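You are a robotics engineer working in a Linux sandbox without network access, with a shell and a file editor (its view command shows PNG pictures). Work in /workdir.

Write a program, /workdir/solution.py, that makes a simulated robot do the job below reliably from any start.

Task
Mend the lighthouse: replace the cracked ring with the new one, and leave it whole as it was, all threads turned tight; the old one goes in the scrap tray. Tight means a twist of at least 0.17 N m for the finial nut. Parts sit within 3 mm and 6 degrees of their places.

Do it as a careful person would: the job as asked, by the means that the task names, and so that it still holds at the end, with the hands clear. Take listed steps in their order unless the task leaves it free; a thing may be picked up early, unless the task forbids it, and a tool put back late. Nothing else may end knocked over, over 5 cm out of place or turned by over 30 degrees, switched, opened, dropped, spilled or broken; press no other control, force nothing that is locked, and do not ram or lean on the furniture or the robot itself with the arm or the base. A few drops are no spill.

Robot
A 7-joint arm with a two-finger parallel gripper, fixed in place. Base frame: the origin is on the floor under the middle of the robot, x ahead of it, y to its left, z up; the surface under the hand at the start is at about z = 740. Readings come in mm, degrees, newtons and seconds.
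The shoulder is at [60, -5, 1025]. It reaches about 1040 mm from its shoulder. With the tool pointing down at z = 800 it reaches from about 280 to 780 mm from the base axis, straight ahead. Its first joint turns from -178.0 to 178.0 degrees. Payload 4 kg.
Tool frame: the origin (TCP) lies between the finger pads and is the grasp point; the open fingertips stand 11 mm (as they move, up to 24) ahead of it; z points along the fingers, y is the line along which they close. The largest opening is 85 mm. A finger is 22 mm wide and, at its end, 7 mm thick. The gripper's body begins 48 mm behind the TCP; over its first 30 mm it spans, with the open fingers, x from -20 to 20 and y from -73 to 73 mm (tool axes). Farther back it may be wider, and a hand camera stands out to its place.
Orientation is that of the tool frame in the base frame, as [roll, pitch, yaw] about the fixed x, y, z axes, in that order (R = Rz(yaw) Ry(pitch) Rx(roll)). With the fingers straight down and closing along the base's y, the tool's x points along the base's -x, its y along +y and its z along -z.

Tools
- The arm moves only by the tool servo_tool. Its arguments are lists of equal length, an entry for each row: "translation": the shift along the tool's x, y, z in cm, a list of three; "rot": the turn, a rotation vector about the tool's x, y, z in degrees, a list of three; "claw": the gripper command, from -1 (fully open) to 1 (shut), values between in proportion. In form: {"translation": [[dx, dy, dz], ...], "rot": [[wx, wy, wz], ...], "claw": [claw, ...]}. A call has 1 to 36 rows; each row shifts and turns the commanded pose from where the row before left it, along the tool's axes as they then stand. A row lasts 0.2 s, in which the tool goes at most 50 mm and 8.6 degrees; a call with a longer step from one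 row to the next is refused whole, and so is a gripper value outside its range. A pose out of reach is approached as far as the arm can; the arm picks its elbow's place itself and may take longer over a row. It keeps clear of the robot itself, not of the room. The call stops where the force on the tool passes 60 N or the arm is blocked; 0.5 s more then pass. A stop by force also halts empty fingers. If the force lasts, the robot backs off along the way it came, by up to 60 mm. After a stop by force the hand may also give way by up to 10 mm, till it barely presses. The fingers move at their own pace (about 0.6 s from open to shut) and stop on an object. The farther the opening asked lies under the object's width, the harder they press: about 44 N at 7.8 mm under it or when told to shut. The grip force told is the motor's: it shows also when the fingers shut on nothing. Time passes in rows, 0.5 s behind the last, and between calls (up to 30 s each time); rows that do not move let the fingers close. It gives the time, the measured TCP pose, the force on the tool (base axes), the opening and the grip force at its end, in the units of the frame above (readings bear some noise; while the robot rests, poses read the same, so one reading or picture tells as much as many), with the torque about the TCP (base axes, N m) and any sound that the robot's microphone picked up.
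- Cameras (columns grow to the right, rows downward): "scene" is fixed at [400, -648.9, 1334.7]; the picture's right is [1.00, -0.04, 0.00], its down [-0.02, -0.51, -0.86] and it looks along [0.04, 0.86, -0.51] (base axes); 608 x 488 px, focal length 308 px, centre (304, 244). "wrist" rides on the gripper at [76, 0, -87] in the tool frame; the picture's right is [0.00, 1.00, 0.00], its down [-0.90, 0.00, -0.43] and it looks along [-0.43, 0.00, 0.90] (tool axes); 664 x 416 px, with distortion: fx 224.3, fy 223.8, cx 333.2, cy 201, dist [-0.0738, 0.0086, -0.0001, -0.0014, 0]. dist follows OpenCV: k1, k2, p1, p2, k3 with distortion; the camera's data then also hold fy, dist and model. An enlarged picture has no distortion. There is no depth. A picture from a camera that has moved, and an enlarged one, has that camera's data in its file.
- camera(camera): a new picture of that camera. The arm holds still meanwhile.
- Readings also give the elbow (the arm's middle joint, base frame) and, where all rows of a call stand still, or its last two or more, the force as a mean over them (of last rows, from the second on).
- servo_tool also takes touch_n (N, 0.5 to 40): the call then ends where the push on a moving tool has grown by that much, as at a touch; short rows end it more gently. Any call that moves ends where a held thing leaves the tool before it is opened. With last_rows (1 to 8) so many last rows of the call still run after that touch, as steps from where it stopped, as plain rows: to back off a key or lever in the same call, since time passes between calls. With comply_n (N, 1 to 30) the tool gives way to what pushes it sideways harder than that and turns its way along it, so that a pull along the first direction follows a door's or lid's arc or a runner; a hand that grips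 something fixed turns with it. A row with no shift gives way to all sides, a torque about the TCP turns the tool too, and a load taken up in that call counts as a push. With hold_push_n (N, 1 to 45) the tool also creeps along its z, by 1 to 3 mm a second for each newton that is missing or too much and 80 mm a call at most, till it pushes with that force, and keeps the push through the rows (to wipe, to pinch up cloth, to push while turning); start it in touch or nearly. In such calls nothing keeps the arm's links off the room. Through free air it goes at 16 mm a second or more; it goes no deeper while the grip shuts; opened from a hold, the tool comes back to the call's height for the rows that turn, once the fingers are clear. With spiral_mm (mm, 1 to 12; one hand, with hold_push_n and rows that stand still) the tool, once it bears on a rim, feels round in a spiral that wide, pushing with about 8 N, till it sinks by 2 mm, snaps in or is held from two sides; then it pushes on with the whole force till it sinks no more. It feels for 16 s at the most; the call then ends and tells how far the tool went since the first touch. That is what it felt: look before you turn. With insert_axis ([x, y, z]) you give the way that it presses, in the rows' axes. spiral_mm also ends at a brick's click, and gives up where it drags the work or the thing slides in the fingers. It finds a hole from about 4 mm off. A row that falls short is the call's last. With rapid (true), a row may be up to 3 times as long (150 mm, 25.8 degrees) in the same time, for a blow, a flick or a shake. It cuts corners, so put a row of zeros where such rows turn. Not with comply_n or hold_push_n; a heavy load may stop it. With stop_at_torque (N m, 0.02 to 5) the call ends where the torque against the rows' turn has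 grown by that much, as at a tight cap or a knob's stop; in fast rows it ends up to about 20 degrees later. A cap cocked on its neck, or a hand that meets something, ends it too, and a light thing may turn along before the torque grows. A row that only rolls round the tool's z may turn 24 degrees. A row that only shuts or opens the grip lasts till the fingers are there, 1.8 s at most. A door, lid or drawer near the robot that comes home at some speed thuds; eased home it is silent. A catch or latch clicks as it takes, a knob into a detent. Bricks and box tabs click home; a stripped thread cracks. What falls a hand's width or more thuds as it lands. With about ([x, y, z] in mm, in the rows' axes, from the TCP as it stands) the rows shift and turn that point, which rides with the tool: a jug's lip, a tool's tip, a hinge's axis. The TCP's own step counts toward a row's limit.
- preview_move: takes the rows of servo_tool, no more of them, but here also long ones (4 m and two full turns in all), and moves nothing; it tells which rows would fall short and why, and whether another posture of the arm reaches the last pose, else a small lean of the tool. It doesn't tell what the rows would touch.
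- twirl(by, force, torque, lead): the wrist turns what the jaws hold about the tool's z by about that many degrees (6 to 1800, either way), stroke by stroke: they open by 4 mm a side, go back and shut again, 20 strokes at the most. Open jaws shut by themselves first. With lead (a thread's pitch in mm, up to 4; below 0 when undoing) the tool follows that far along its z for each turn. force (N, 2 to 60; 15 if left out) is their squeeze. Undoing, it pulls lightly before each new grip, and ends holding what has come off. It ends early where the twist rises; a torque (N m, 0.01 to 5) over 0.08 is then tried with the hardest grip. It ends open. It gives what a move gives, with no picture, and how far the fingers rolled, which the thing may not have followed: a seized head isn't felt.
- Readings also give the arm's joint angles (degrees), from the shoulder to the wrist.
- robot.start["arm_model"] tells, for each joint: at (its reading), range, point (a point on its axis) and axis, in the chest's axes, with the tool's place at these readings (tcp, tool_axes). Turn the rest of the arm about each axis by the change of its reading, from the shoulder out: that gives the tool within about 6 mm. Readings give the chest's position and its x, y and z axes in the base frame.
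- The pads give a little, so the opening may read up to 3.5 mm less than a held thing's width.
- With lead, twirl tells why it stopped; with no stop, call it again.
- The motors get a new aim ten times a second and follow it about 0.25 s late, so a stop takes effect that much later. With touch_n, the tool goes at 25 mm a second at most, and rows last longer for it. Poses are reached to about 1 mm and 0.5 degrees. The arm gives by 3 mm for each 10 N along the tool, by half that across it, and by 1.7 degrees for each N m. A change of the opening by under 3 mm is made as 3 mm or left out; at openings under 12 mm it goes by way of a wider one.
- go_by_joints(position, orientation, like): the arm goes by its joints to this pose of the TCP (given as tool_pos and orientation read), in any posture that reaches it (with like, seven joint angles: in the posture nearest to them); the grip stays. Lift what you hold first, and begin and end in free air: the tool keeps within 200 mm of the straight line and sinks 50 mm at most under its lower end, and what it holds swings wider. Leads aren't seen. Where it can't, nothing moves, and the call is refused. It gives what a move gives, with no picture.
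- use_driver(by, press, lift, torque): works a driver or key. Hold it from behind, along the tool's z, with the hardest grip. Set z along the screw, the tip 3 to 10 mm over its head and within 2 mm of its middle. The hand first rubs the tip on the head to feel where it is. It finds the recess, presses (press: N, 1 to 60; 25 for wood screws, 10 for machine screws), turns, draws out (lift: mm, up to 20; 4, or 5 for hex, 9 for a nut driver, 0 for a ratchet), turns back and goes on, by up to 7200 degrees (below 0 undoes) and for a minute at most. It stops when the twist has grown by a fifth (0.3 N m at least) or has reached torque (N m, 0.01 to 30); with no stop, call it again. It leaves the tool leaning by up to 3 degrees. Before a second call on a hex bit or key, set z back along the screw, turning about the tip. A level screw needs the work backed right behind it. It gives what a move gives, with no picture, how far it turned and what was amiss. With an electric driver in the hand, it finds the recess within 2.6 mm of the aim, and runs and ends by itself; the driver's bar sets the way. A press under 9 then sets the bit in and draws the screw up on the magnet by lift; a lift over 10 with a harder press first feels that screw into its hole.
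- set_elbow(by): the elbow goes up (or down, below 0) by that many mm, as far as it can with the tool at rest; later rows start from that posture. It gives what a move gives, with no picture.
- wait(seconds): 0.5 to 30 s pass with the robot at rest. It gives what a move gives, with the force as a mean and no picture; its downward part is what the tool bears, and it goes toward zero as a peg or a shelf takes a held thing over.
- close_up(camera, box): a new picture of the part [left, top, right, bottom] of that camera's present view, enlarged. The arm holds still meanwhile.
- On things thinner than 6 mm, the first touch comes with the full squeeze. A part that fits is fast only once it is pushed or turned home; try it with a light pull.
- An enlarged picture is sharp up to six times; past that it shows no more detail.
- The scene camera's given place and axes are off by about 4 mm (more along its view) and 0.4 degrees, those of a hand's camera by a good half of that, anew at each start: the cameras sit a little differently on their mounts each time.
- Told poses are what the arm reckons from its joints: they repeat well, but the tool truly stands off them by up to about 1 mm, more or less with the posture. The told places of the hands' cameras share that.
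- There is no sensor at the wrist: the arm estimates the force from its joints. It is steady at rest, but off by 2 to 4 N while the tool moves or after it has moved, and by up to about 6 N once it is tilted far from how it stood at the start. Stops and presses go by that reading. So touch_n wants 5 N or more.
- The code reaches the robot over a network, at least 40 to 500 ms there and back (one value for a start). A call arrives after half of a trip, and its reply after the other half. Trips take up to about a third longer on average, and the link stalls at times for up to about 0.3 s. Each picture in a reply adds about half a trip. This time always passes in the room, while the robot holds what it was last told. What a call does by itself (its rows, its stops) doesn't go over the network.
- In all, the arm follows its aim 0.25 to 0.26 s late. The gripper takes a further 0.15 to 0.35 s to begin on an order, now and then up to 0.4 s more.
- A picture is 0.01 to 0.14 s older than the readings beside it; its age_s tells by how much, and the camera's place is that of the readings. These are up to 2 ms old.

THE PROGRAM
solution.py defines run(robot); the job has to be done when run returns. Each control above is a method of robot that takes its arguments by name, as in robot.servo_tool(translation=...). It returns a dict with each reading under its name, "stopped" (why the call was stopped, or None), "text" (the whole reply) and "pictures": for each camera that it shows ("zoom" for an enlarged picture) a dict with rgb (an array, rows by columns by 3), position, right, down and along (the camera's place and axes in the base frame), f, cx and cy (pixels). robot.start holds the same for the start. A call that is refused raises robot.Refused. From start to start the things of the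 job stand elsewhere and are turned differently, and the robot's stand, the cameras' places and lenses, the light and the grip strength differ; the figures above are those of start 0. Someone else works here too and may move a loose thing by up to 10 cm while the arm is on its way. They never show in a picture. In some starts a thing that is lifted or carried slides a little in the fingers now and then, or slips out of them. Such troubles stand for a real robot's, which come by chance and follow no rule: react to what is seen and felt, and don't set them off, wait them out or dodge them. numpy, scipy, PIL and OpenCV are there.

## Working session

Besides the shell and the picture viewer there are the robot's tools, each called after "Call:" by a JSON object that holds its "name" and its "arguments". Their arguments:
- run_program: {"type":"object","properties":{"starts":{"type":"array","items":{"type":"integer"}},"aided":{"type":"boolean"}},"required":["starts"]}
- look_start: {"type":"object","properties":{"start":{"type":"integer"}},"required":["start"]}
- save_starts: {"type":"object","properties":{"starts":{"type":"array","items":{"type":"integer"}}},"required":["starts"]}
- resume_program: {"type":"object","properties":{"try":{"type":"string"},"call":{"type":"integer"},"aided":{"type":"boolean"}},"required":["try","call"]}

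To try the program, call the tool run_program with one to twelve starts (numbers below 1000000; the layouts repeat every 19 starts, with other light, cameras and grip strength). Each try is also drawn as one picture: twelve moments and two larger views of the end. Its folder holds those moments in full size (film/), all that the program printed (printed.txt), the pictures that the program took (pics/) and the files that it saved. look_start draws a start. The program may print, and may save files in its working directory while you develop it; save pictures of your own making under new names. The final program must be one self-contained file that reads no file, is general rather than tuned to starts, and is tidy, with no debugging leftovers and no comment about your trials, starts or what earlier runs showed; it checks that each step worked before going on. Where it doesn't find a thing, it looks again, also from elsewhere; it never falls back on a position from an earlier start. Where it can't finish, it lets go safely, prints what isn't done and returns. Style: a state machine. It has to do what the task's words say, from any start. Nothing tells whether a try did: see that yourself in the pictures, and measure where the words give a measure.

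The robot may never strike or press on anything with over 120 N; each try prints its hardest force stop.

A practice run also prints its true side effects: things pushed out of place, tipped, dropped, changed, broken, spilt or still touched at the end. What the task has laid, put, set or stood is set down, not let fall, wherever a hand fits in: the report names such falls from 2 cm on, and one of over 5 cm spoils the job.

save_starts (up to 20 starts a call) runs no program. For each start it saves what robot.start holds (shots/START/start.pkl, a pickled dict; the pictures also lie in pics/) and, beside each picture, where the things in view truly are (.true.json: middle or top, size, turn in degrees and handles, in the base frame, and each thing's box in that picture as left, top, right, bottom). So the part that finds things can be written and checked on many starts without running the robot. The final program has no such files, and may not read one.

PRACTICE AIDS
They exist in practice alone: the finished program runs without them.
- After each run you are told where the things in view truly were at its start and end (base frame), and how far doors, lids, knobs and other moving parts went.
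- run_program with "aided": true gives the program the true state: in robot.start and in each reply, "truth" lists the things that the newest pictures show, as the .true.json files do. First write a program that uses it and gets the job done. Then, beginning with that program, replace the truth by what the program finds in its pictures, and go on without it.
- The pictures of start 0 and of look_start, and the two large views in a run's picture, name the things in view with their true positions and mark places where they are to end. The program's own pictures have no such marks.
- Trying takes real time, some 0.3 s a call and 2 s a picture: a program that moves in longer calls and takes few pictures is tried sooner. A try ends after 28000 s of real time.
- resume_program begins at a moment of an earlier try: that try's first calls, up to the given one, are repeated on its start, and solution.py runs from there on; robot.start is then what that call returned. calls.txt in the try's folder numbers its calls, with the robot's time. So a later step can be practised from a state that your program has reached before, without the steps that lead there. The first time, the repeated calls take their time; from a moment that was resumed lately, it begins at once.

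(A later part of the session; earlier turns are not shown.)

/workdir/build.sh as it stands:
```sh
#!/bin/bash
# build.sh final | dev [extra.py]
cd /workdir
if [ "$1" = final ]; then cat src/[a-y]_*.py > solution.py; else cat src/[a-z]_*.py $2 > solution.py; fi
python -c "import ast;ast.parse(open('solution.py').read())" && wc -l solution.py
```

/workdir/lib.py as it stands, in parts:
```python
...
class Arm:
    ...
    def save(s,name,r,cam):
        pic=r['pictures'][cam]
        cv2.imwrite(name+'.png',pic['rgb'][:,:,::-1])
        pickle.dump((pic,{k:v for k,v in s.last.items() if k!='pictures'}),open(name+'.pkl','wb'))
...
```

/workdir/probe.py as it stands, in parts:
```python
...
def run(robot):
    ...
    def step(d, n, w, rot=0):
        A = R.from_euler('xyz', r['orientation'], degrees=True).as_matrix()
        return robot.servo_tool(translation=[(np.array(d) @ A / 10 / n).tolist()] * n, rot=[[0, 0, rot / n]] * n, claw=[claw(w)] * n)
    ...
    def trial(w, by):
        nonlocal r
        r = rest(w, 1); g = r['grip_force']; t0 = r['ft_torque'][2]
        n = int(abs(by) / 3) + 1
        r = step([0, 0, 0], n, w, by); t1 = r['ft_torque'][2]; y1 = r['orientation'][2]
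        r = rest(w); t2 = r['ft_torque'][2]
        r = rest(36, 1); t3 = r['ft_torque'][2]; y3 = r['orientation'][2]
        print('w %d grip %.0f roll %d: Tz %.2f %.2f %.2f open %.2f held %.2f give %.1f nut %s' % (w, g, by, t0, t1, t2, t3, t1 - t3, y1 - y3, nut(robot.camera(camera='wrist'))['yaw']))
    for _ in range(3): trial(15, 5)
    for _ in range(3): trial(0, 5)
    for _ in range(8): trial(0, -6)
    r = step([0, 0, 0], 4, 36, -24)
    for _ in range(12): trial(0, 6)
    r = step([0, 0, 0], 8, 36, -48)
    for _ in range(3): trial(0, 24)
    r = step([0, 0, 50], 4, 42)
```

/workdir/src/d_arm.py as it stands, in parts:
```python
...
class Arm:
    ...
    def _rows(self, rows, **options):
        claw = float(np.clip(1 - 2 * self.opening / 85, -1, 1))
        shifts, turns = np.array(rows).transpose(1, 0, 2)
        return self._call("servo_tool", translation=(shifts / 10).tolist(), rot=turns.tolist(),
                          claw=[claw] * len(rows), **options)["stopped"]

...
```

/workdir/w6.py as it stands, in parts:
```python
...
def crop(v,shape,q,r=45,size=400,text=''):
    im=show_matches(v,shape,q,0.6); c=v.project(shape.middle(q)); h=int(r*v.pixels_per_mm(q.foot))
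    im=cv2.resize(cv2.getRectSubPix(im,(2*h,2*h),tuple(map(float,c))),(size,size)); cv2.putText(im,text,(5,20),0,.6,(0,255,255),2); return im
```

Call:
{"name": "run_program", "arguments": {"starts": [221,222,223,224,225,226,227,228,229,230,231,232], "aided": false}}

```text
start 221: the program ran to its end; ended at 1092 s after 434 calls; force stops 0; side effects: none; picture: runs/034_start221/film.png
truly, at the start (base frame, mm): tower foot middle [550.0, 216.0, 783.0], turned -90.0 degrees; wide band middle [550.0, 216.0, 809.0], turned -90.0 degrees; ring middle [635.0, -28.0, 753.0], turned -122.0 degrees; narrow band middle [550.0, 216.0, 861.0], turned -90.0 degrees; lamp gallery middle [550.0, 216.0, 889.0], turned -90.0 degrees; lantern glass middle [550.0, 216.0, 897.0], turned -90.0 degrees; lantern roof middle [550.0, 216.0, 920.0], turned -90.0 degrees; finial nut middle [550.0, 216.0, 942.0], turned -90.0 degrees; cracked ring middle [550.0, 216.0, 835.0], turned -90.0 degrees; scrap tray top [616.0, 408.0, 744.0], turned -93.0 degrees
truly, at the end (base frame, mm): tower foot middle [550.0, 217.0, 783.0], turned -90.0 degrees; wide band middle [551.0, 217.0, 809.0], turned -90.0 degrees; ring middle [550.0, 216.0, 835.0], turned 57.0 degrees; narrow band middle [549.0, 218.0, 861.0], turned -89.0 degrees; lamp gallery middle [550.0, 217.0, 889.0], turned -90.0 degrees; lantern glass middle [550.0, 217.0, 897.0], turned -90.0 degrees; lantern roof middle [549.0, 218.0, 920.0], turned -90.0 degrees; finial nut middle [550.0, 217.0, 942.0], turned -25.0 degrees; cracked ring middle [616.0, 409.0, 757.0], turned 137.0 degrees; scrap tray top [616.0, 408.0, 744.0], turned -93.0 degrees; scrap tray middle [616.0, 408.0, 751.0], turned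 -93.0 degrees; rock base middle [550.0, 201.0, 839.0], turned -90.0 degrees
pick_up, new ring: it is no longer where it was
The new ring is in, the nut bore 0.24 N m, and the cracked ring is in the tray.

start 222: the program ran to its end; ended at 1049 s after 422 calls; force stops 0; side effects: none; picture: runs/034_start222/film.png
truly, at the start (base frame, mm): tower foot middle [650.0, 216.0, 783.0], turned -90.0 degrees; wide band middle [650.0, 216.0, 809.0], turned -90.0 degrees; ring middle [722.0, 23.0, 753.0], turned -87.0 degrees; narrow band middle [650.0, 216.0, 861.0], turned -90.0 degrees; lamp gallery middle [650.0, 216.0, 889.0], turned -90.0 degrees; lantern glass middle [650.0, 216.0, 897.0], turned -90.0 degrees; lantern roof middle [650.0, 216.0, 920.0], turned -90.0 degrees; finial nut middle [650.0, 216.0, 942.0], turned -90.0 degrees; cracked ring middle [650.0, 216.0, 835.0], turned -90.0 degrees; scrap tray top [658.0, 395.0, 744.0], turned -102.0 degrees
truly, at the end (base frame, mm): tower foot middle [650.0, 217.0, 783.0], turned -90.0 degrees; wide band middle [650.0, 217.0, 809.0], turned -90.0 degrees; ring middle [649.0, 217.0, 835.0], turned 33.0 degrees; narrow band middle [649.0, 217.0, 861.0], turned -85.0 degrees; lamp gallery middle [649.0, 217.0, 889.0], turned -88.0 degrees; lantern glass middle [650.0, 217.0, 897.0], turned -88.0 degrees; lantern roof middle [650.0, 217.0, 920.0], turned -89.0 degrees; finial nut middle [650.0, 217.0, 942.0], turned -26.0 degrees; cracked ring middle [658.0, 395.0, 757.0], turned 149.0 degrees; scrap tray top [658.0, 395.0, 744.0], turned -102.0 degrees; scrap tray middle [658.0, 395.0, 751.0], turned -102.0 degrees; rock base middle [650.0, 201.0, 839.0], turned -90.0 degrees
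lift_off, lamp gallery: it slipped out of the fingers
The new ring is in, the nut bore 0.27 N m, and the cracked ring is in the tray.

start 223: the program ran to its end; ended at 1197 s after 438 calls; force stops 0; side effects: none; picture: runs/034_start223/film.png
truly, at the start (base frame, mm): tower foot middle [550.0, 216.0, 783.0], turned -90.0 degrees; wide band middle [550.0, 216.0, 809.0], turned -90.0 degrees; ring middle [411.0, 38.0, 753.0], turned 80.0 degrees; narrow band middle [550.0, 216.0, 861.0], turned -90.0 degrees; lamp gallery middle [550.0, 216.0, 889.0], turned -90.0 degrees; lantern glass middle [550.0, 216.0, 897.0], turned -90.0 degrees; lantern roof middle [550.0, 216.0, 920.0], turned -90.0 degrees; finial nut middle [550.0, 216.0, 942.0], turned -90.0 degrees; cracked ring middle [550.0, 216.0, 835.0], turned -90.0 degrees; scrap tray top [472.0, 425.0, 744.0], turned -86.0 degrees; leaflet middle [806.0, -27.0, 873.0], turned -81.0 degrees; rock base middle [550.0, 200.0, 839.0], turned -90.0 degrees
truly, at the end (base frame, mm): tower foot middle [550.0, 217.0, 783.0], turned -90.0 degrees; wide band middle [550.0, 217.0, 809.0], turned -90.0 degrees; ring middle [549.0, 218.0, 835.0], turned 53.0 degrees; narrow band middle [549.0, 217.0, 861.0], turned -107.0 degrees; lamp gallery middle [549.0, 217.0, 889.0], turned -85.0 degrees; lantern glass middle [549.0, 218.0, 897.0], turned -87.0 degrees; lantern roof middle [551.0, 217.0, 920.0], turned -92.0 degrees; finial nut middle [550.0, 217.0, 942.0], turned -33.0 degrees; cracked ring middle [473.0, 425.0, 757.0], turned -32.0 degrees; scrap tray top [472.0, 425.0, 744.0], turned -86.0 degrees; scrap tray middle [472.0, 425.0, 751.0], turned -86.0 degrees; rock base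 middle [550.0, 201.0, 839.0], turned -90.0 degrees
pick_up, narrow band: it is no longer where it was
pick_up, narrow band: it slipped out of the fingers
The new ring is in, the nut bore 0.27 N m, and the cracked ring is in the tray.

start 224: the program ran to its end; ended at 1031 s after 420 calls; force stops 0; side effects: none; picture: runs/034_start224/film.png
truly, at the start (base frame, mm): tower foot middle [550.0, 166.0, 783.0], turned -90.0 degrees; wide band middle [550.0, 166.0, 809.0], turned -90.0 degrees; ring middle [690.0, 46.0, 753.0], turned -9.0 degrees; narrow band middle [550.0, 166.0, 861.0], turned -90.0 degrees; lamp gallery middle [550.0, 166.0, 889.0], turned -90.0 degrees; lantern glass middle [550.0, 166.0, 897.0], turned -90.0 degrees; lantern roof middle [550.0, 166.0, 920.0], turned -90.0 degrees; finial nut middle [550.0, 166.0, 942.0], turned -90.0 degrees; cracked ring middle [550.0, 166.0, 835.0], turned -90.0 degrees; scrap tray top [566.0, 397.0, 744.0], turned -90.0 degrees
truly, at the end (base frame, mm): tower foot middle [550.0, 167.0, 783.0], turned -90.0 degrees; wide band middle [550.0, 167.0, 809.0], turned -90.0 degrees; ring middle [550.0, 167.0, 835.0], turned 0.0 degrees; narrow band middle [551.0, 167.0, 861.0], turned -89.0 degrees; lamp gallery middle [550.0, 168.0, 889.0], turned -90.0 degrees; lantern glass middle [550.0, 168.0, 897.0], turned -90.0 degrees; lantern roof middle [550.0, 167.0, 920.0], turned -128.0 degrees; finial nut middle [550.0, 167.0, 942.0], turned -26.0 degrees; cracked ring middle [567.0, 397.0, 757.0], turned -46.0 degrees; scrap tray top [566.0, 397.0, 744.0], turned -90.0 degrees; scrap tray middle [566.0, 397.0, 751.0], turned -90.0 degrees; rock base middle [550.0, 151.0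, 839.0], turned -90.0 degrees
pick_up, lantern roof: the fingers did not close on it
The new ring is in, the nut bore 0.26 N m, and the cracked ring is in the tray.

start 225: the program ran to its end; ended at 1048 s after 429 calls; force stops 0; side effects: none; picture: runs/034_start225/film.png
truly, at the start (base frame, mm): tower foot middle [550.0, 216.0, 783.0], turned -90.0 degrees; wide band middle [550.0, 216.0, 809.0], turned -90.0 degrees; ring middle [503.0, -21.0, 753.0], turned 55.0 degrees; narrow band middle [550.0, 216.0, 861.0], turned -90.0 degrees; lamp gallery middle [550.0, 216.0, 889.0], turned -90.0 degrees; lantern glass middle [550.0, 216.0, 897.0], turned -90.0 degrees; lantern roof middle [550.0, 216.0, 920.0], turned -90.0 degrees; finial nut middle [550.0, 216.0, 942.0], turned -90.0 degrees; cracked ring middle [550.0, 216.0, 835.0], turned -90.0 degrees; scrap tray top [608.0, 411.0, 744.0], turned -86.0 degrees
truly, at the end (base frame, mm): tower foot middle [550.0, 217.0, 783.0], turned -90.0 degrees; wide band middle [551.0, 217.0, 809.0], turned -90.0 degrees; ring middle [550.0, 218.0, 835.0], turned -133.0 degrees; narrow band middle [549.0, 217.0, 861.0], turned -90.0 degrees; lamp gallery middle [550.0, 218.0, 889.0], turned -90.0 degrees; lantern glass middle [550.0, 218.0, 897.0], turned -90.0 degrees; lantern roof middle [549.0, 217.0, 920.0], turned -90.0 degrees; finial nut middle [550.0, 217.0, 942.0], turned -31.0 degrees; cracked ring middle [610.0, 411.0, 757.0], turned 147.0 degrees; scrap tray top [608.0, 411.0, 744.0], turned -86.0 degrees; scrap tray middle [608.0, 411.0, 751.0], turned -86.0 degrees; rock base middle [550.0, 201.0, 839.0], turned -90.0 degrees
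The new ring is in, the nut bore 0.26 N m, and the cracked ring is in the tray.

start 226: the program ran to its end; ended at 1194 s after 444 calls; force stops 0; side effects: none; picture: runs/034_start226/film.png
truly, at the start (base frame, mm): tower foot middle [600.0, 116.0, 783.0], turned -90.0 degrees; wide band middle [600.0, 116.0, 809.0], turned -90.0 degrees; ring middle [516.0, -67.0, 753.0], turned -152.0 degrees; narrow band middle [600.0, 116.0, 861.0], turned -90.0 degrees; lamp gallery middle [600.0, 116.0, 889.0], turned -90.0 degrees; lantern glass middle [600.0, 116.0, 897.0], turned -90.0 degrees; lantern roof middle [600.0, 116.0, 920.0], turned -90.0 degrees; finial nut middle [600.0, 116.0, 942.0], turned -90.0 degrees; cracked ring middle [600.0, 116.0, 835.0], turned -90.0 degrees; scrap tray top [595.0, 282.0, 744.0], turned -79.0 degrees; rock base middle [600.0, 100.0, 839.0], turned -90.0 degrees; scrap tray middle [595.0, 282.0, 751.0], turned -79.0 degrees
truly, at the end (base frame, mm): tower foot middle [600.0, 117.0, 783.0], turned -90.0 degrees; wide band middle [600.0, 117.0, 809.0], turned -90.0 degrees; ring middle [600.0, 117.0, 835.0], turned 14.0 degrees; narrow band middle [601.0, 117.0, 861.0], turned -91.0 degrees; lamp gallery middle [600.0, 117.0, 889.0], turned -91.0 degrees; lantern glass middle [600.0, 117.0, 897.0], turned -91.0 degrees; lantern roof middle [600.0, 116.0, 920.0], turned -90.0 degrees; finial nut middle [600.0, 117.0, 942.0], turned -36.0 degrees; cracked ring middle [595.0, 282.0, 757.0], turned 160.0 degrees; scrap tray top [595.0, 282.0, 744.0], turned -79.0 degrees; scrap tray middle [595.0, 282.0, 751.0], turned -79.0 degrees; rock base middle [600.0, 101.0, 839.0], turned -90.0 degrees
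lift_off, narrow band: it slipped out of the fingers
The new ring is in, the nut bore 0.23 N m, and the cracked ring is in the tray.

start 227: the program ran to its end; ended at 1091 s after 433 calls; force stops 0; side effects: none; picture: runs/034_start227/film.png
truly, at the start (base frame, mm): tower foot middle [550.0, 266.0, 783.0], turned -90.0 degrees; wide band middle [550.0, 266.0, 809.0], turned -90.0 degrees; ring middle [551.0, 44.0, 753.0], turned -40.0 degrees; narrow band middle [550.0, 266.0, 861.0], turned -90.0 degrees; lamp gallery middle [550.0, 266.0, 889.0], turned -90.0 degrees; lantern glass middle [550.0, 266.0, 897.0], turned -90.0 degrees; lantern roof middle [550.0, 266.0, 920.0], turned -90.0 degrees; finial nut middle [550.0, 266.0, 942.0], turned -90.0 degrees; cracked ring middle [550.0, 266.0, 835.0], turned -90.0 degrees; scrap tray top [597.0, 437.0, 744.0], turned -90.0 degrees
truly, at the end (base frame, mm): tower foot middle [551.0, 267.0, 783.0], turned -90.0 degrees; wide band middle [551.0, 267.0, 809.0], turned -90.0 degrees; ring middle [551.0, 267.0, 835.0], turned 108.0 degrees; narrow band middle [551.0, 267.0, 861.0], turned -90.0 degrees; lamp gallery middle [551.0, 268.0, 889.0], turned -91.0 degrees; lantern glass middle [552.0, 268.0, 897.0], turned -91.0 degrees; lantern roof middle [550.0, 267.0, 920.0], turned -91.0 degrees; finial nut middle [551.0, 267.0, 942.0], turned -49.0 degrees; cracked ring middle [599.0, 435.0, 757.0], turned 135.0 degrees; scrap tray top [597.0, 437.0, 744.0], turned -90.0 degrees; scrap tray middle [597.0, 437.0, 751.0], turned -90.0 degrees; rock base middle [551.0, 251.0, 839.0], turned -90.0 degrees
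The new ring is in, the nut bore 0.22 N m, and the cracked ring is in the tray.

start 228: the program ran to its end; ended at 1045 s after 456 calls; force stops 0; side effects: none; picture: runs/034_start228/film.png
truly, at the start (base frame, mm): tower foot middle [650.0, 266.0, 783.0], turned -90.0 degrees; wide band middle [650.0, 266.0, 809.0], turned -90.0 degrees; ring middle [510.0, 65.0, 753.0], turned -142.0 degrees; narrow band middle [650.0, 266.0, 861.0], turned -90.0 degrees; lamp gallery middle [650.0, 266.0, 889.0], turned -90.0 degrees; lantern glass middle [650.0, 266.0, 897.0], turned -90.0 degrees; lantern roof middle [650.0, 266.0, 920.0], turned -90.0 degrees; finial nut middle [650.0, 266.0, 942.0], turned -90.0 degrees; cracked ring middle [650.0, 266.0, 835.0], turned -90.0 degrees; scrap tray top [576.0, 441.0, 744.0], turned -81.0 degrees
truly, at the end (base frame, mm): tower foot middle [650.0, 267.0, 783.0], turned -90.0 degrees; wide band middle [650.0, 268.0, 809.0], turned -90.0 degrees; ring middle [650.0, 267.0, 835.0], turned 39.0 degrees; narrow band middle [649.0, 267.0, 861.0], turned -91.0 degrees; lamp gallery middle [650.0, 268.0, 889.0], turned -89.0 degrees; lantern glass middle [650.0, 268.0, 897.0], turned -90.0 degrees; lantern roof middle [650.0, 267.0, 920.0], turned -96.0 degrees; finial nut middle [650.0, 267.0, 942.0], turned -30.0 degrees; cracked ring middle [578.0, 439.0, 757.0], turned 153.0 degrees; scrap tray top [576.0, 441.0, 744.0], turned -81.0 degrees; scrap tray middle [576.0, 441.0, 751.0], turned -81.0 degrees; rock base middle [650.0, 251.0, 839.0], turned -90.0 degrees
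The new ring is in, the nut bore 0.19 N m, and the cracked ring is in the tray.

start 229: the program ran to its end; ended at 1285 s after 523 calls; force stops 0; side effects: none; picture: runs/034_start229/film.png
truly, at the start (base frame, mm): tower foot middle [550.0, 216.0, 783.0], turned -90.0 degrees; wide band middle [550.0, 216.0, 809.0], turned -90.0 degrees; ring middle [575.0, -101.0, 753.0], turned 63.0 degrees; narrow band middle [550.0, 216.0, 861.0], turned -90.0 degrees; lamp gallery middle [550.0, 216.0, 889.0], turned -90.0 degrees; lantern glass middle [550.0, 216.0, 897.0], turned -90.0 degrees; lantern roof middle [550.0, 216.0, 920.0], turned -90.0 degrees; finial nut middle [550.0, 216.0, 942.0], turned -90.0 degrees; cracked ring middle [550.0, 216.0, 835.0], turned -90.0 degrees; scrap tray top [556.0, 395.0, 744.0], turned -68.0 degrees
truly, at the end (base frame, mm): tower foot middle [550.0, 218.0, 783.0], turned -90.0 degrees; wide band middle [549.0, 218.0, 809.0], turned -90.0 degrees; ring middle [550.0, 217.0, 835.0], turned 53.0 degrees; narrow band middle [550.0, 219.0, 861.0], turned -86.0 degrees; lamp gallery middle [550.0, 218.0, 889.0], turned -89.0 degrees; lantern glass middle [551.0, 218.0, 897.0], turned -90.0 degrees; lantern roof middle [551.0, 218.0, 920.0], turned -48.0 degrees; finial nut middle [550.0, 218.0, 942.0], turned -41.0 degrees; cracked ring middle [557.0, 394.0, 757.0], turned -50.0 degrees; scrap tray top [556.0, 395.0, 744.0], turned -68.0 degrees; scrap tray middle [556.0, 395.0, 751.0], turned -68.0 degrees; rock base middle [550.0, 202.0, 839.0], turned -90.0 degrees
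pick_up, lantern roof: it slipped out of the fingers
pick_up, lantern roof: it is no longer where it was
prove_nut, finial nut: it bore a twist of only 0.11 N m
The new ring is in, the nut bore 0.24 N m, and the cracked ring is in the tray.

start 230: the program ran to its end; ended at 1249 s after 435 calls; force stops 0; side effects: none; picture: runs/034_start230/film.png
truly, at the start (base frame, mm): tower foot middle [550.0, 266.0, 783.0], turned -90.0 degrees; wide band middle [550.0, 266.0, 809.0], turned -90.0 degrees; ring middle [540.0, 62.0, 753.0], turned -115.0 degrees; narrow band middle [550.0, 266.0, 861.0], turned -90.0 degrees; lamp gallery middle [550.0, 266.0, 889.0], turned -90.0 degrees; lantern glass middle [550.0, 266.0, 897.0], turned -90.0 degrees; lantern roof middle [550.0, 266.0, 920.0], turned -90.0 degrees; finial nut middle [550.0, 266.0, 942.0], turned -90.0 degrees; cracked ring middle [550.0, 266.0, 835.0], turned -90.0 degrees; scrap tray top [563.0, 457.0, 744.0], turned -114.0 degrees
truly, at the end (base frame, mm): tower foot middle [550.0, 267.0, 783.0], turned -90.0 degrees; wide band middle [550.0, 267.0, 809.0], turned -90.0 degrees; ring middle [550.0, 266.0, 835.0], turned -122.0 degrees; narrow band middle [550.0, 267.0, 861.0], turned -91.0 degrees; lamp gallery middle [551.0, 267.0, 889.0], turned -92.0 degrees; lantern glass middle [551.0, 267.0, 897.0], turned -91.0 degrees; lantern roof middle [551.0, 267.0, 920.0], turned -91.0 degrees; finial nut middle [550.0, 267.0, 942.0], turned -47.0 degrees; cracked ring middle [565.0, 459.0, 757.0], turned -68.0 degrees; scrap tray top [563.0, 457.0, 744.0], turned -114.0 degrees; scrap tray middle [563.0, 457.0, 751.0], turned -114.0 degrees; rock base middle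 [550.0, 251.0, 839.0], turned -90.0 degrees
thread, new ring: it slipped out of the fingers
The new ring is in, the nut bore 0.29 N m, and the cracked ring is in the tray.

start 231: the program ran to its end; ended at 1078 s after 395 calls; force stops 0; side effects: none; picture: runs/034_start231/film.png
truly, at the start (base frame, mm): tower foot middle [550.0, 116.0, 783.0], turned -90.0 degrees; wide band middle [550.0, 116.0, 809.0], turned -90.0 degrees; ring middle [585.0, -91.0, 753.0], turned 138.0 degrees; narrow band middle [550.0, 116.0, 861.0], turned -90.0 degrees; lamp gallery middle [550.0, 116.0, 889.0], turned -90.0 degrees; lantern glass middle [550.0, 116.0, 897.0], turned -90.0 degrees; lantern roof middle [550.0, 116.0, 920.0], turned -90.0 degrees; finial nut middle [550.0, 116.0, 942.0], turned -90.0 degrees; cracked ring middle [550.0, 116.0, 835.0], turned -90.0 degrees; scrap tray top [552.0, 349.0, 744.0], turned -125.0 degrees; leaflet middle [781.0, -180.0, 873.0], turned -92.0 degrees
truly, at the end (base frame, mm): tower foot middle [550.0, 117.0, 783.0], turned -90.0 degrees; wide band middle [550.0, 117.0, 809.0], turned -90.0 degrees; ring middle [549.0, 117.0, 835.0], turned 147.0 degrees; narrow band middle [549.0, 117.0, 861.0], turned -90.0 degrees; lamp gallery middle [550.0, 116.0, 889.0], turned -89.0 degrees; lantern glass middle [550.0, 116.0, 897.0], turned -89.0 degrees; lantern roof middle [549.0, 116.0, 920.0], turned -90.0 degrees; finial nut middle [550.0, 117.0, 942.0], turned -32.0 degrees; cracked ring middle [552.0, 349.0, 757.0], turned -73.0 degrees; scrap tray top [552.0, 349.0, 744.0], turned -125.0 degrees; scrap tray middle [552.0, 349.0, 751.0], turned -125.0 degrees; rock base middle [550.0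, 101.0, 839.0], turned -90.0 degrees
The new ring is in, the nut bore 0.27 N m, and the cracked ring is in the tray.

start 232: the program ran to its end; ended at 1090 s after 431 calls; force stops 0; side effects: none; picture: runs/034_start232/film.png
truly, at the start (base frame, mm): tower foot middle [550.0, 316.0, 783.0], turned -90.0 degrees; wide band middle [550.0, 316.0, 809.0], turned -90.0 degrees; ring middle [549.0, 98.0, 753.0], turned 144.0 degrees; narrow band middle [550.0, 316.0, 861.0], turned -90.0 degrees; lamp gallery middle [550.0, 316.0, 889.0], turned -90.0 degrees; lantern glass middle [550.0, 316.0, 897.0], turned -90.0 degrees; lantern roof middle [550.0, 316.0, 920.0], turned -90.0 degrees; finial nut middle [550.0, 316.0, 942.0], turned -90.0 degrees; cracked ring middle [550.0, 316.0, 835.0], turned -90.0 degrees; scrap tray top [518.0, 523.0, 744.0], turned -61.0 degrees; rock base middle [550.0, 300.0, 839.0], turned -90.0 degrees; leaflet middle [866.0, 131.0, 873.0], turned -96.0 degrees
truly, at the end (base frame, mm): tower foot middle [550.0, 316.0, 783.0], turned -90.0 degrees; wide band middle [550.0, 316.0, 809.0], turned -90.0 degrees; ring middle [550.0, 316.0, 835.0], turned -70.0 degrees; narrow band middle [551.0, 317.0, 861.0], turned -96.0 degrees; lamp gallery middle [551.0, 317.0, 889.0], turned -91.0 degrees; lantern glass middle [551.0, 317.0, 897.0], turned -91.0 degrees; lantern roof middle [551.0, 317.0, 920.0], turned -91.0 degrees; finial nut middle [550.0, 317.0, 942.0], turned -38.0 degrees; cracked ring middle [518.0, 524.0, 757.0], turned 148.0 degrees; scrap tray top [518.0, 523.0, 744.0], turned -61.0 degrees; scrap tray middle [518.0, 523.0, 751.0], turned -61.0 degrees; rock base middle [550.0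, 301.0, 839.0], turned -90.0 degrees
pick_up, narrow band: it is no longer where it was
The new ring is in, the nut bore 0.22 N m, and the cracked ring is in the tray.
```

```bash
cd /workdir; for s in 221 228 229; do echo $s; grep -n twirl runs/034_start$s/calls.txt | tr '\n' ' '; echo; done; sed -n '395,523p' runs/034_start229/calls.txt | tr '\n' ';' | sed 's/servo_tool/S/g'; ls runs/034_start229 runs/034_start229/pics | tail -30
```

```text
221
59:59 162.2 s twirl 64:64 237.6 s twirl 71:71 314.9 s twirl 81:81 342.8 s twirl 363:363 850.5 s twirl 373:373 919.7 s twirl 377:377 983.8 s twirl 387:387 1015.6 s twirl 393:393 1032.7 s twirl 
228
59:59 148.8 s twirl 68:68 226.6 s twirl 78:78 304.6 s twirl 86:86 329.2 s twirl 353:353 759.4 s twirl 357:357 822.5 s twirl 362:362 887.1 s twirl 370:370 918.5 s twirl 375:375 935.0 s twirl 
229
59:59 157.7 s twirl 65:65 235.9 s twirl 69:69 310.4 s twirl 75:75 334.7 s twirl 363:363 865.9 s twirl 368:368 931.3 s twirl 378:378 1001.2 s twirl 388:388 1048.6 s twirl 396:396 1070.4 s twirl 479:479 1211.4 s twirl 488:488 1232.6 s twirl 
395 1055.2 s S;396 1070.4 s twirl;397 1071.8 s S;398 1072.8 s S;399 1073.0 s close_up;400 1074.1 s S;401 1075.1 s S;402 1076.0 s S;403 1077.1 s S;404 1078.1 s S;405 1079.0 s S;406 1080.4 s S;407 1082.7 s S;408 1084.2 s S;409 1085.8 s S;410 1087.2 s S;411 1089.5 s S;412 1090.9 s S;413 1092.4 s S;414 1094.0 s S;415 1096.3 s S;416 1097.7 s S;417 1099.2 s S;418 1100.6 s S;419 1102.9 s S;420 1104.2 s S;421 1105.8 s S;422 1107.1 s S;423 1109.5 s S;424 1111.3 s S;425 1112.8 s S;426 1114.3 s S;427 1116.7 s S;428 1118.1 s S;429 1119.6 s S;430 1121.2 s S;431 1123.5 s S;432 1124.8 s S;433 1126.3 s S;434 1127.7 s S;435 1130.0 s S;436 1131.3 s S;437 1132.9 s S;438 1134.2 s S;439 1136.5 s S;440 1137.8 s S;441 1139.4 s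 S;442 1140.7 s S;443 1143.1 s S;444 1144.4 s S;445 1146.1 s S;446 1147.8 s S;447 1150.1 s S;448 1151.5 s S;449 1153.0 s S;450 1154.3 s S;451 1156.7 s S;452 1158.0 s S;453 1159.5 s S;454 1160.9 s S;455 1163.2 s S;456 1164.5 s S;457 1166.2 s S;458 1167.8 s S;459 1170.2 s S;460 1171.6 s S;461 1173.1 s S;462 1174.6 s S;463 1176.9 s S;464 1178.3 s S;465 1179.9 s S;466 1181.4 s S;467 1182.4 s S;468 1187.7 s S;469 1188.7 s S;470 1191.8 s S;471 1192.7 s S;472 1193.0 s close_up;473 1194.1 s S;474 1195.1 s S;475 1196.0 s S;476 1197.1 s S;477 1198.0 s S;478 1199.0 s S;479 1211.4 s twirl;480 1212.8 s S;481 1213.7 s S;482 1214.0 s close_up;483 1215.1 s S;484 1216.1 s S;485 1217.0 s S;486 1218.0 s S;487 1218.9 s S;488 1232.6 s twirl;489 1234.0 s S;490 1235.0 s S;491 1235.2 s close_up;492 1236.8 s S;493 1239.3 s S;494 1240.8 s S;495 1242.4 s S;496 1243.7 s S;497 1246.3 s S;498 1247.6 s S;499 1249.2 s S;500 1250.5 s S;501 1253.0 s S;502 1254.5 s S;503 1256.1 s S;504 1257.8 s S;505 1260.4 s S;506 1261.5 s S;507 1263.1 s S;508 1264.4 s S;509 1266.9 s S;510 1268.3 s S;511 1269.8 s S;512 1271.3 s S;513 1274.1 s S;514 1275.0 s S;515 1275.2 s close_up;516 1278.5 s S;517 1279.4 s S;518 1279.7 s close_up;519 1282.3 s S;520 1283.2 s S;521 1283.4 s camera;522 1284.2 s close_up;523 1284.6 s close_up;373_zoom.json
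373_zoom.png
391_zoom.json
391_zoom.png
402_zoom.json
402_zoom.png
408_zoom.json
408_zoom.png
419_zoom.json
419_zoom.png
429_zoom.json
429_zoom.png
438_zoom.json
438_zoom.png
513_zoom.json
513_zoom.png
523_zoom.json
523_zoom.png
533_zoom.json
533_zoom.png
557_zoom.json
557_zoom.png
560_zoom.json
560_zoom.png
563_wrist.json
563_wrist.png
564_zoom.json
564_zoom.png
565_zoom.json
565_zoom.png
```

View /workdir/runs/034_start229/film.png

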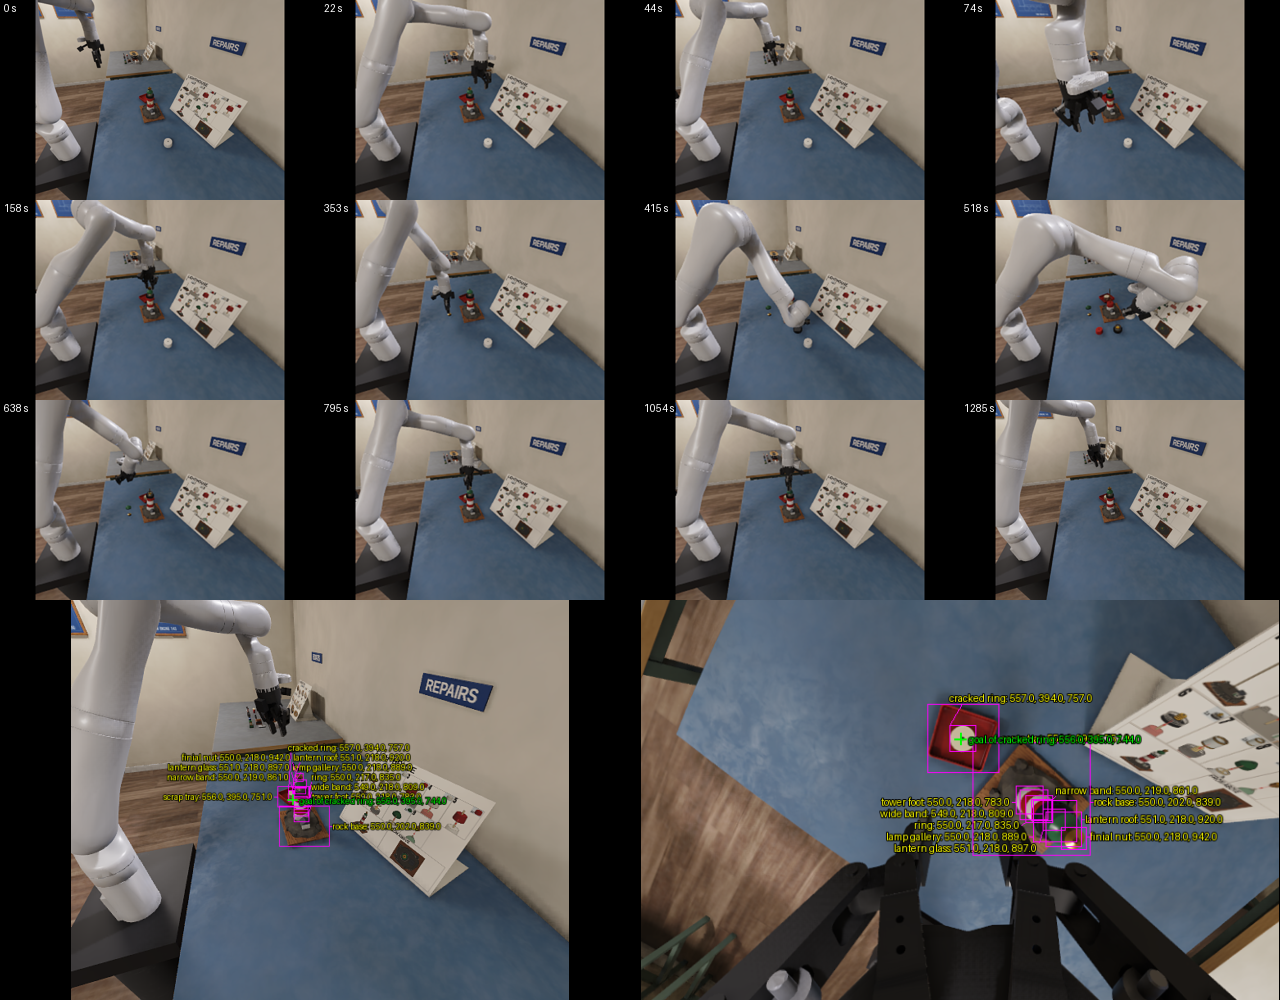

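```bash
cd /workdir && cp -r src src_034 && python - <<'E'
s=open('probe.py').read()
s=s[:s.index("    for _ in range(3): trial(15, 5)")]+'''    for _ in range(12): trial(0, 5)
    r = step([0, 0, 0], 8, 36, -40)
    for _ in range(7): trial(0, -5)
    r = step([0, 0, 50], 4, 42)
'''
open('probe2.py','w').write(s)
open('solution.py','w').write(s)
E
tail -3 runs/034_start228/calls.txt
```

```text
454 1044.7 s camera
455 1045.1 s close_up
456 1045.2 s close_up
```

Call:
{"name": "resume_program", "arguments": {"try": "034_start228", "call": 456, "aided": true}}

```text
start 228: the program ran to its end; ended at 1146 s after 106 calls; force stops 0; side effects: none; picture: runs/035_start228/film.png
truly, at the start (base frame, mm): tower foot middle [650.0, 266.0, 783.0], turned -90.0 degrees; wide band middle [650.0, 266.0, 809.0], turned -90.0 degrees; ring middle [510.0, 65.0, 753.0], turned -142.0 degrees; narrow band middle [650.0, 266.0, 861.0], turned -90.0 degrees; lamp gallery middle [650.0, 266.0, 889.0], turned -90.0 degrees; lantern glass middle [650.0, 266.0, 897.0], turned -90.0 degrees; lantern roof middle [650.0, 266.0, 920.0], turned -90.0 degrees; finial nut middle [650.0, 266.0, 942.0], turned -90.0 degrees; cracked ring middle [650.0, 266.0, 835.0], turned -90.0 degrees; scrap tray top [576.0, 441.0, 744.0], turned -81.0 degrees
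truly, at the end (base frame, mm): tower foot middle [650.0, 267.0, 783.0], turned -90.0 degrees; wide band middle [650.0, 268.0, 809.0], turned -90.0 degrees; ring middle [650.0, 267.0, 835.0], turned 39.0 degrees; narrow band middle [649.0, 267.0, 861.0], turned -91.0 degrees; lamp gallery middle [650.0, 268.0, 889.0], turned -89.0 degrees; lantern glass middle [650.0, 268.0, 897.0], turned -90.0 degrees; lantern roof middle [650.0, 267.0, 920.0], turned -96.0 degrees; finial nut middle [650.0, 267.0, 942.0], turned -28.0 degrees; cracked ring middle [578.0, 439.0, 757.0], turned 153.0 degrees; scrap tray top [576.0, 441.0, 744.0], turned -81.0 degrees; rock base middle [650.0, 251.0, 839.0], turned -90.0 degrees; scrap tray middle [576.0, 441.0, 751.0], turned -81.0 degrees; leaflet middle [967.0, 86.0, 873.0], turned -109.0 degrees
w 0 grip 38 roll 5: Tz -0.01 0.18 0.09 open -0.02 held 0.20 give 0.7 nut -30.0
w 0 grip 38 roll 5: Tz 0.02 0.21 0.06 open 0.05 held 0.16 give 0.2 nut -30.0
w 0 grip 38 roll 5: Tz 0.16 0.39 0.22 open 0.14 held 0.25 give 0.7 nut -30.0
w 0 grip 38 roll 5: Tz 0.21 0.40 0.28 open 0.08 held 0.32 give 0.8 nut -31.0
w 0 grip 38 roll 5: Tz 0.11 0.42 0.17 open 0.14 held 0.28 give 0.7 nut -31.0
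w 0 grip 37 roll 5: Tz 0.15 0.27 0.07 open 0.07 held 0.20 give 0.2 nut -31.0
w 0 grip 38 roll 5: Tz 0.07 0.14 0.04 open 0.01 held 0.13 give 0.7 nut -31.0
w 0 grip 37 roll 5: Tz -0.05 0.15 0.03 open -0.10 held 0.25 give 0.6 nut -31.0
w 0 grip 38 roll 5: Tz -0.14 0.27 0.16 open 0.08 held 0.19 give 0.7 nut -32.0
w 0 grip 37 roll 5: Tz 0.03 0.24 0.13 open -0.04 held 0.28 give 0.7 nut -32.0
w 0 grip 38 roll 5: Tz -0.04 0.23 0.11 open -0.01 held 0.24 give 0.6 nut -32.0
w 0 grip 38 roll 5: Tz -0.03 0.12 0.05 open -0.08 held 0.20 give 0.2 nut -32.0
w 0 grip 38 roll -5: Tz 0.02 -0.18 -0.08 open 0.06 held -0.24 give -0.3 nut -32.0
w 0 grip 38 roll -5: Tz 0.07 -0.31 -0.12 open 0.01 held -0.32 give -0.3 nut -31.0
w 0 grip 38 roll -5: Tz 0.00 -0.10 0.09 open 0.14 held -0.24 give -0.2 nut -31.0
w 0 grip 38 roll -5: Tz 0.17 0.01 0.16 open 0.19 held -0.18 give -0.2 nut -30.0
w 0 grip 38 roll -5: Tz 0.19 0.02 0.12 open 0.19 held -0.17 give -0.3 nut -30.0
w 0 grip 38 roll -5: Tz 0.17 -0.13 0.04 open 0.16 held -0.29 give -0.8 nut -29.0
w 0 grip 38 roll -5: Tz 0.20 -0.25 -0.03 open 0.07 held -0.32 give -0.9 nut -28.0
```

```bash
cd /workdir && ./build.sh final && cmp solution.py final_034.py && echo same; ls runs/034_start229 | head; cmp solution.py runs/034_start229/solution.py 2>&1; grep -n "open(\|pickle\|truth\|import \|print(" solution.py; grep -n -i "start [0-9]\|trial\|debug\|earlier\|TODO" solution.py; sed -n 1,40p solution.py; python - <<'E'
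import ast,re
s=open('/workdir/solution.py').read(); t=ast.parse(s)
names=[n.name for n in ast.walk(t) if isinstance(n,(ast.FunctionDef,ast.ClassDef))]+[x.id for n in t.body if isinstance(n,ast.Assign) for tt in n.targets for x in ast.walk(tt) if isinstance(x,ast.Name)]
print([n for n in names if len(re.findall(r'\b'+n+r'\b',s,re.I))<2])
E
```

```text
1807 solution.py
same
calls.txt
film
film.png
pics
printed.txt
solution.py
6:from collections import Counter
7:from copy import copy
8:from dataclasses import dataclass, replace
9:from enum import Enum
10:from itertools import product
12:import cv2
13:import numpy as np
14:from scipy import ndimage
15:from scipy.optimize import least_squares
16:from scipy.spatial.transform import Rotation
1287:        print(f"{self.state.name.lower()}, {self.part.name if self.part else 'tower'}: {trouble}")
1778:        print(f"The new ring is in, the nut bore {self.twist:.2f} N m, and the cracked ring is in the tray.")
1788:                print(f"letting go of the {self.part.name}: {trouble}")
1794:            print(f"drawing back: {trouble}")
1798:        print("Not done: " + "; ".join(undone or ["the last look did not bear the work out"]) + ".")
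440:        def misses(trial):
441:            new, new_views = place(trial)
"""Mend the lighthouse: take the stack off its rod, swap the cracked ring, build it up again.

Lengths are mm and angles degrees, in the robot's base frame unless a name says otherwise.
Every part is a body of revolution, so it is found by fitting its rims to picture edges.
"""
from collections import Counter
from copy import copy
from dataclasses import dataclass, replace
from enum import Enum
from itertools import product

import cv2
import numpy as np
from scipy import ndimage
from scipy.optimize import least_squares
from scipy.spatial.transform import Rotation

# ------------------------------------------------------------------------------ geometry

UP = np.array([0.0, 0.0, 1.0])
CAMERA_IN_TOOL = np.array([76.0, 0.0, -87.0])


def unit(v):
    return v / (np.linalg.norm(v, axis=-1, keepdims=True) + 1e-12)


def turn(rotvec_deg):
    return cv2.Rodrigues(np.radians(np.asarray(rotvec_deg, float)))[0]


def rotvec(rotation):
    return Rotation.from_matrix(rotation).as_rotvec(degrees=True)


def wrap(degrees):
    return (degrees + 180) % 360 - 180


def turn_between(a, b):
[]
```

```bash
cd /workdir && python - <<'E'
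from PIL import Image
import glob
ims=[]
for s in range(221,233):
    im=Image.open(f'runs/034_start{s}/film.png'); w,h=im.size
    ims.append(im.crop((w*3//4,400,w,600)).resize((400,250)))
M=Image.new('RGB',(1600,750))
for i,im in enumerate(ims): M.paste(im,(i%4*400,i//4*250))
M.save('/tmp/ends.png')
E
```

```text
(no output)
```

View /tmp/ends.png

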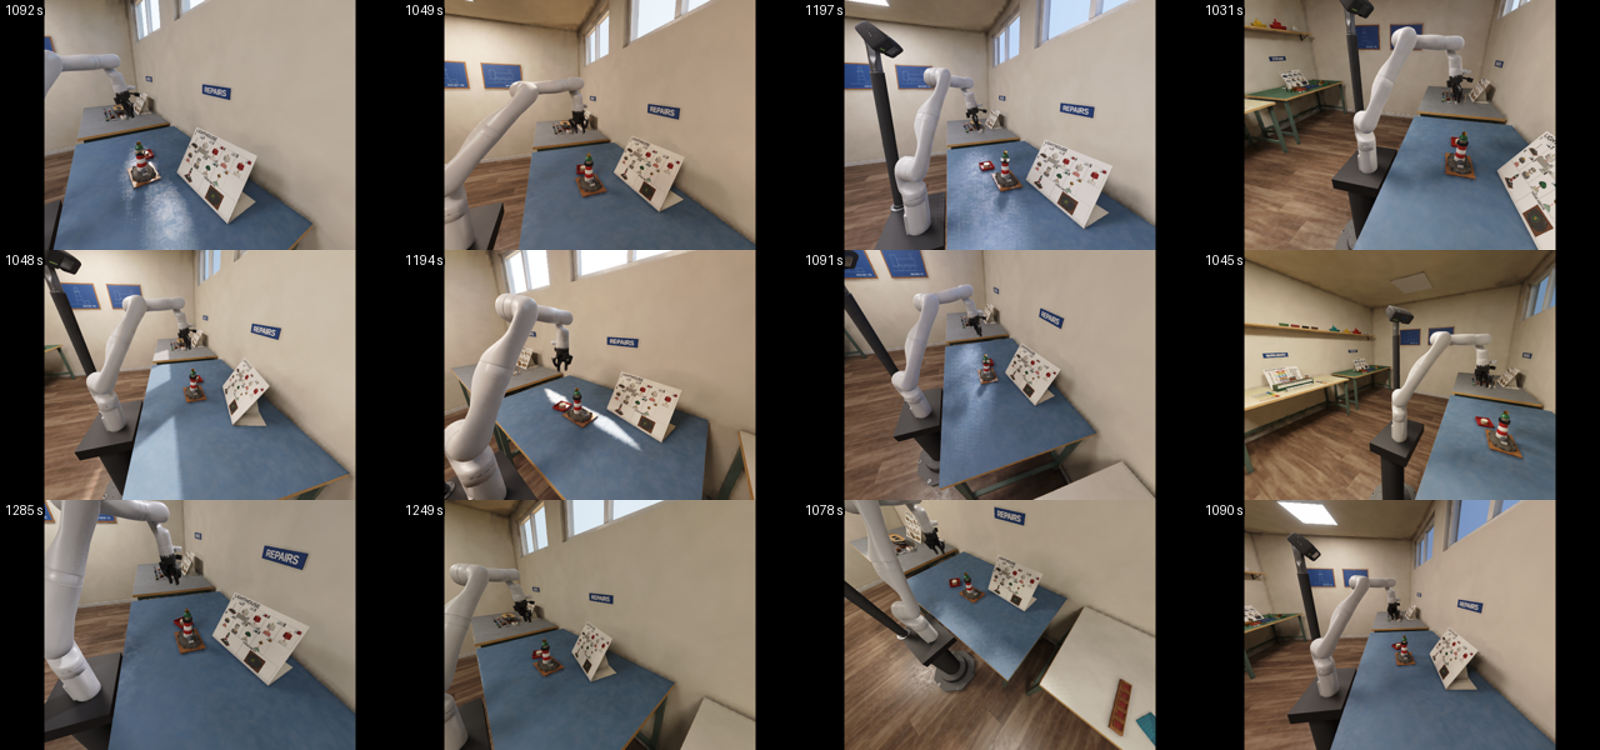

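```bash
cd /workdir && python - <<'E'
from PIL import Image
import glob
ims=[]
for s in (224,229,223):
    z=sorted(glob.glob(f'runs/034_start{s}/pics/*_zoom.png'))
    ims+= [z[2], z[-4], z[-3]]
M=Image.new('RGB',(1260,1260))
for i,f in enumerate(ims): M.paste(Image.open(f).resize((420,420)),(i%3*420,i//3*420))
M.save('/tmp/tops.png'); print(ims)
E
```

```text
['runs/034_start224/pics/011_zoom.png', 'runs/034_start224/pics/447_zoom.png', 'runs/034_start224/pics/450_zoom.png', 'runs/034_start229/pics/011_zoom.png', 'runs/034_start229/pics/557_zoom.png', 'runs/034_start229/pics/560_zoom.png', 'runs/034_start223/pics/010_zoom.png', 'runs/034_start223/pics/470_zoom.png', 'runs/034_start223/pics/473_zoom.png']
```

View /tmp/tops.png

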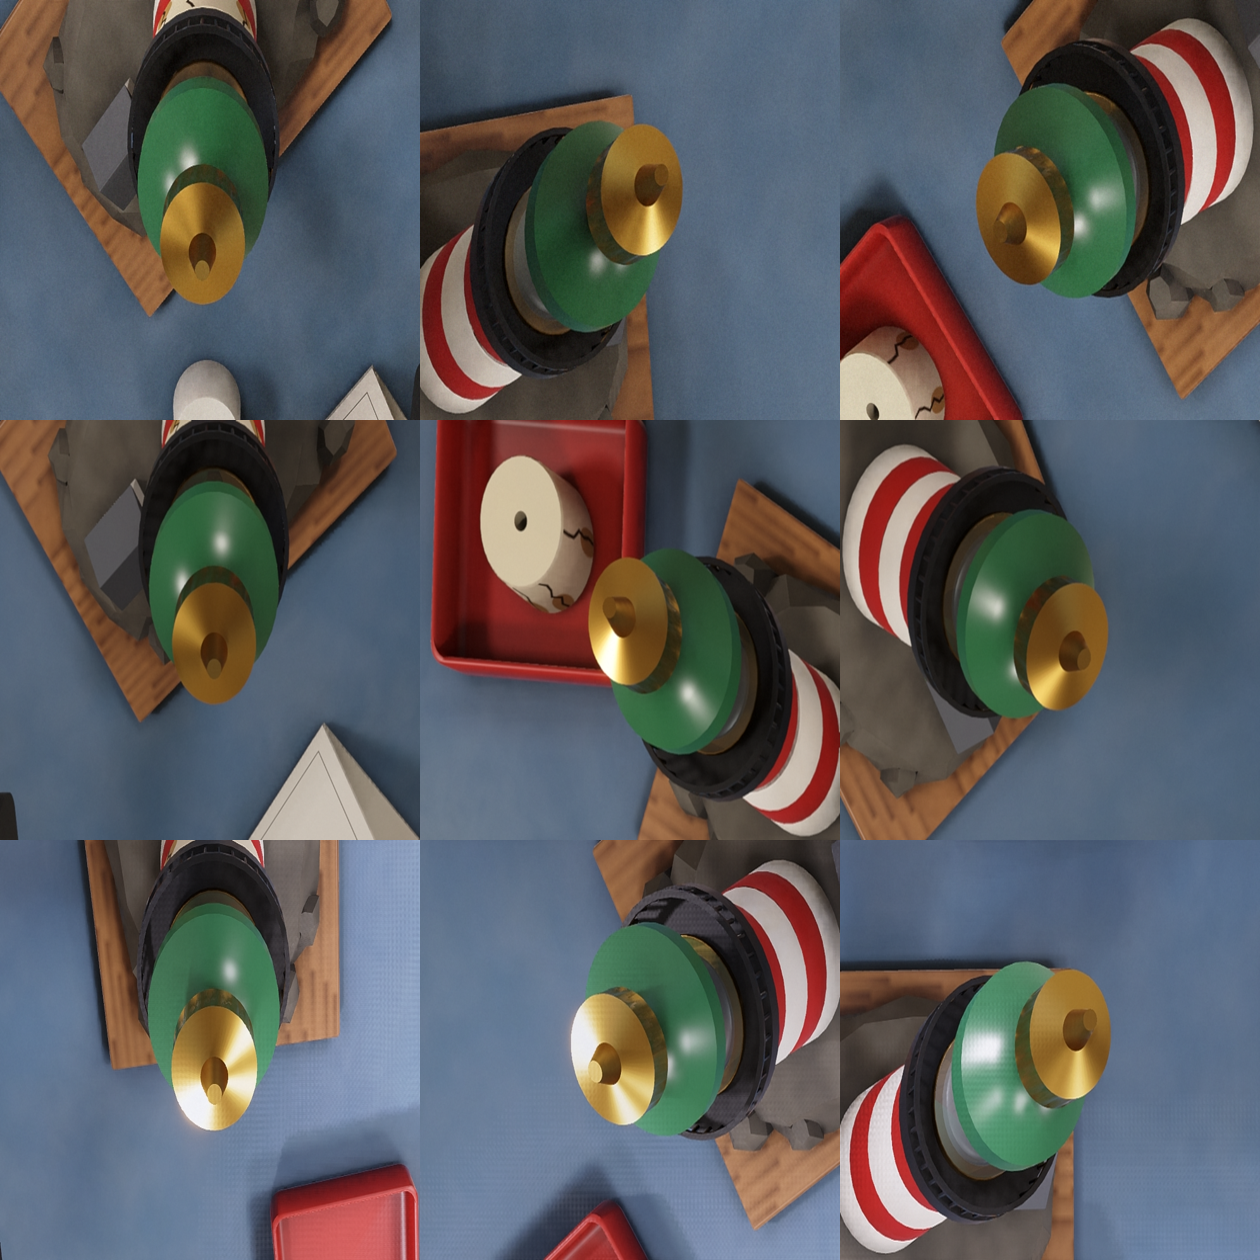

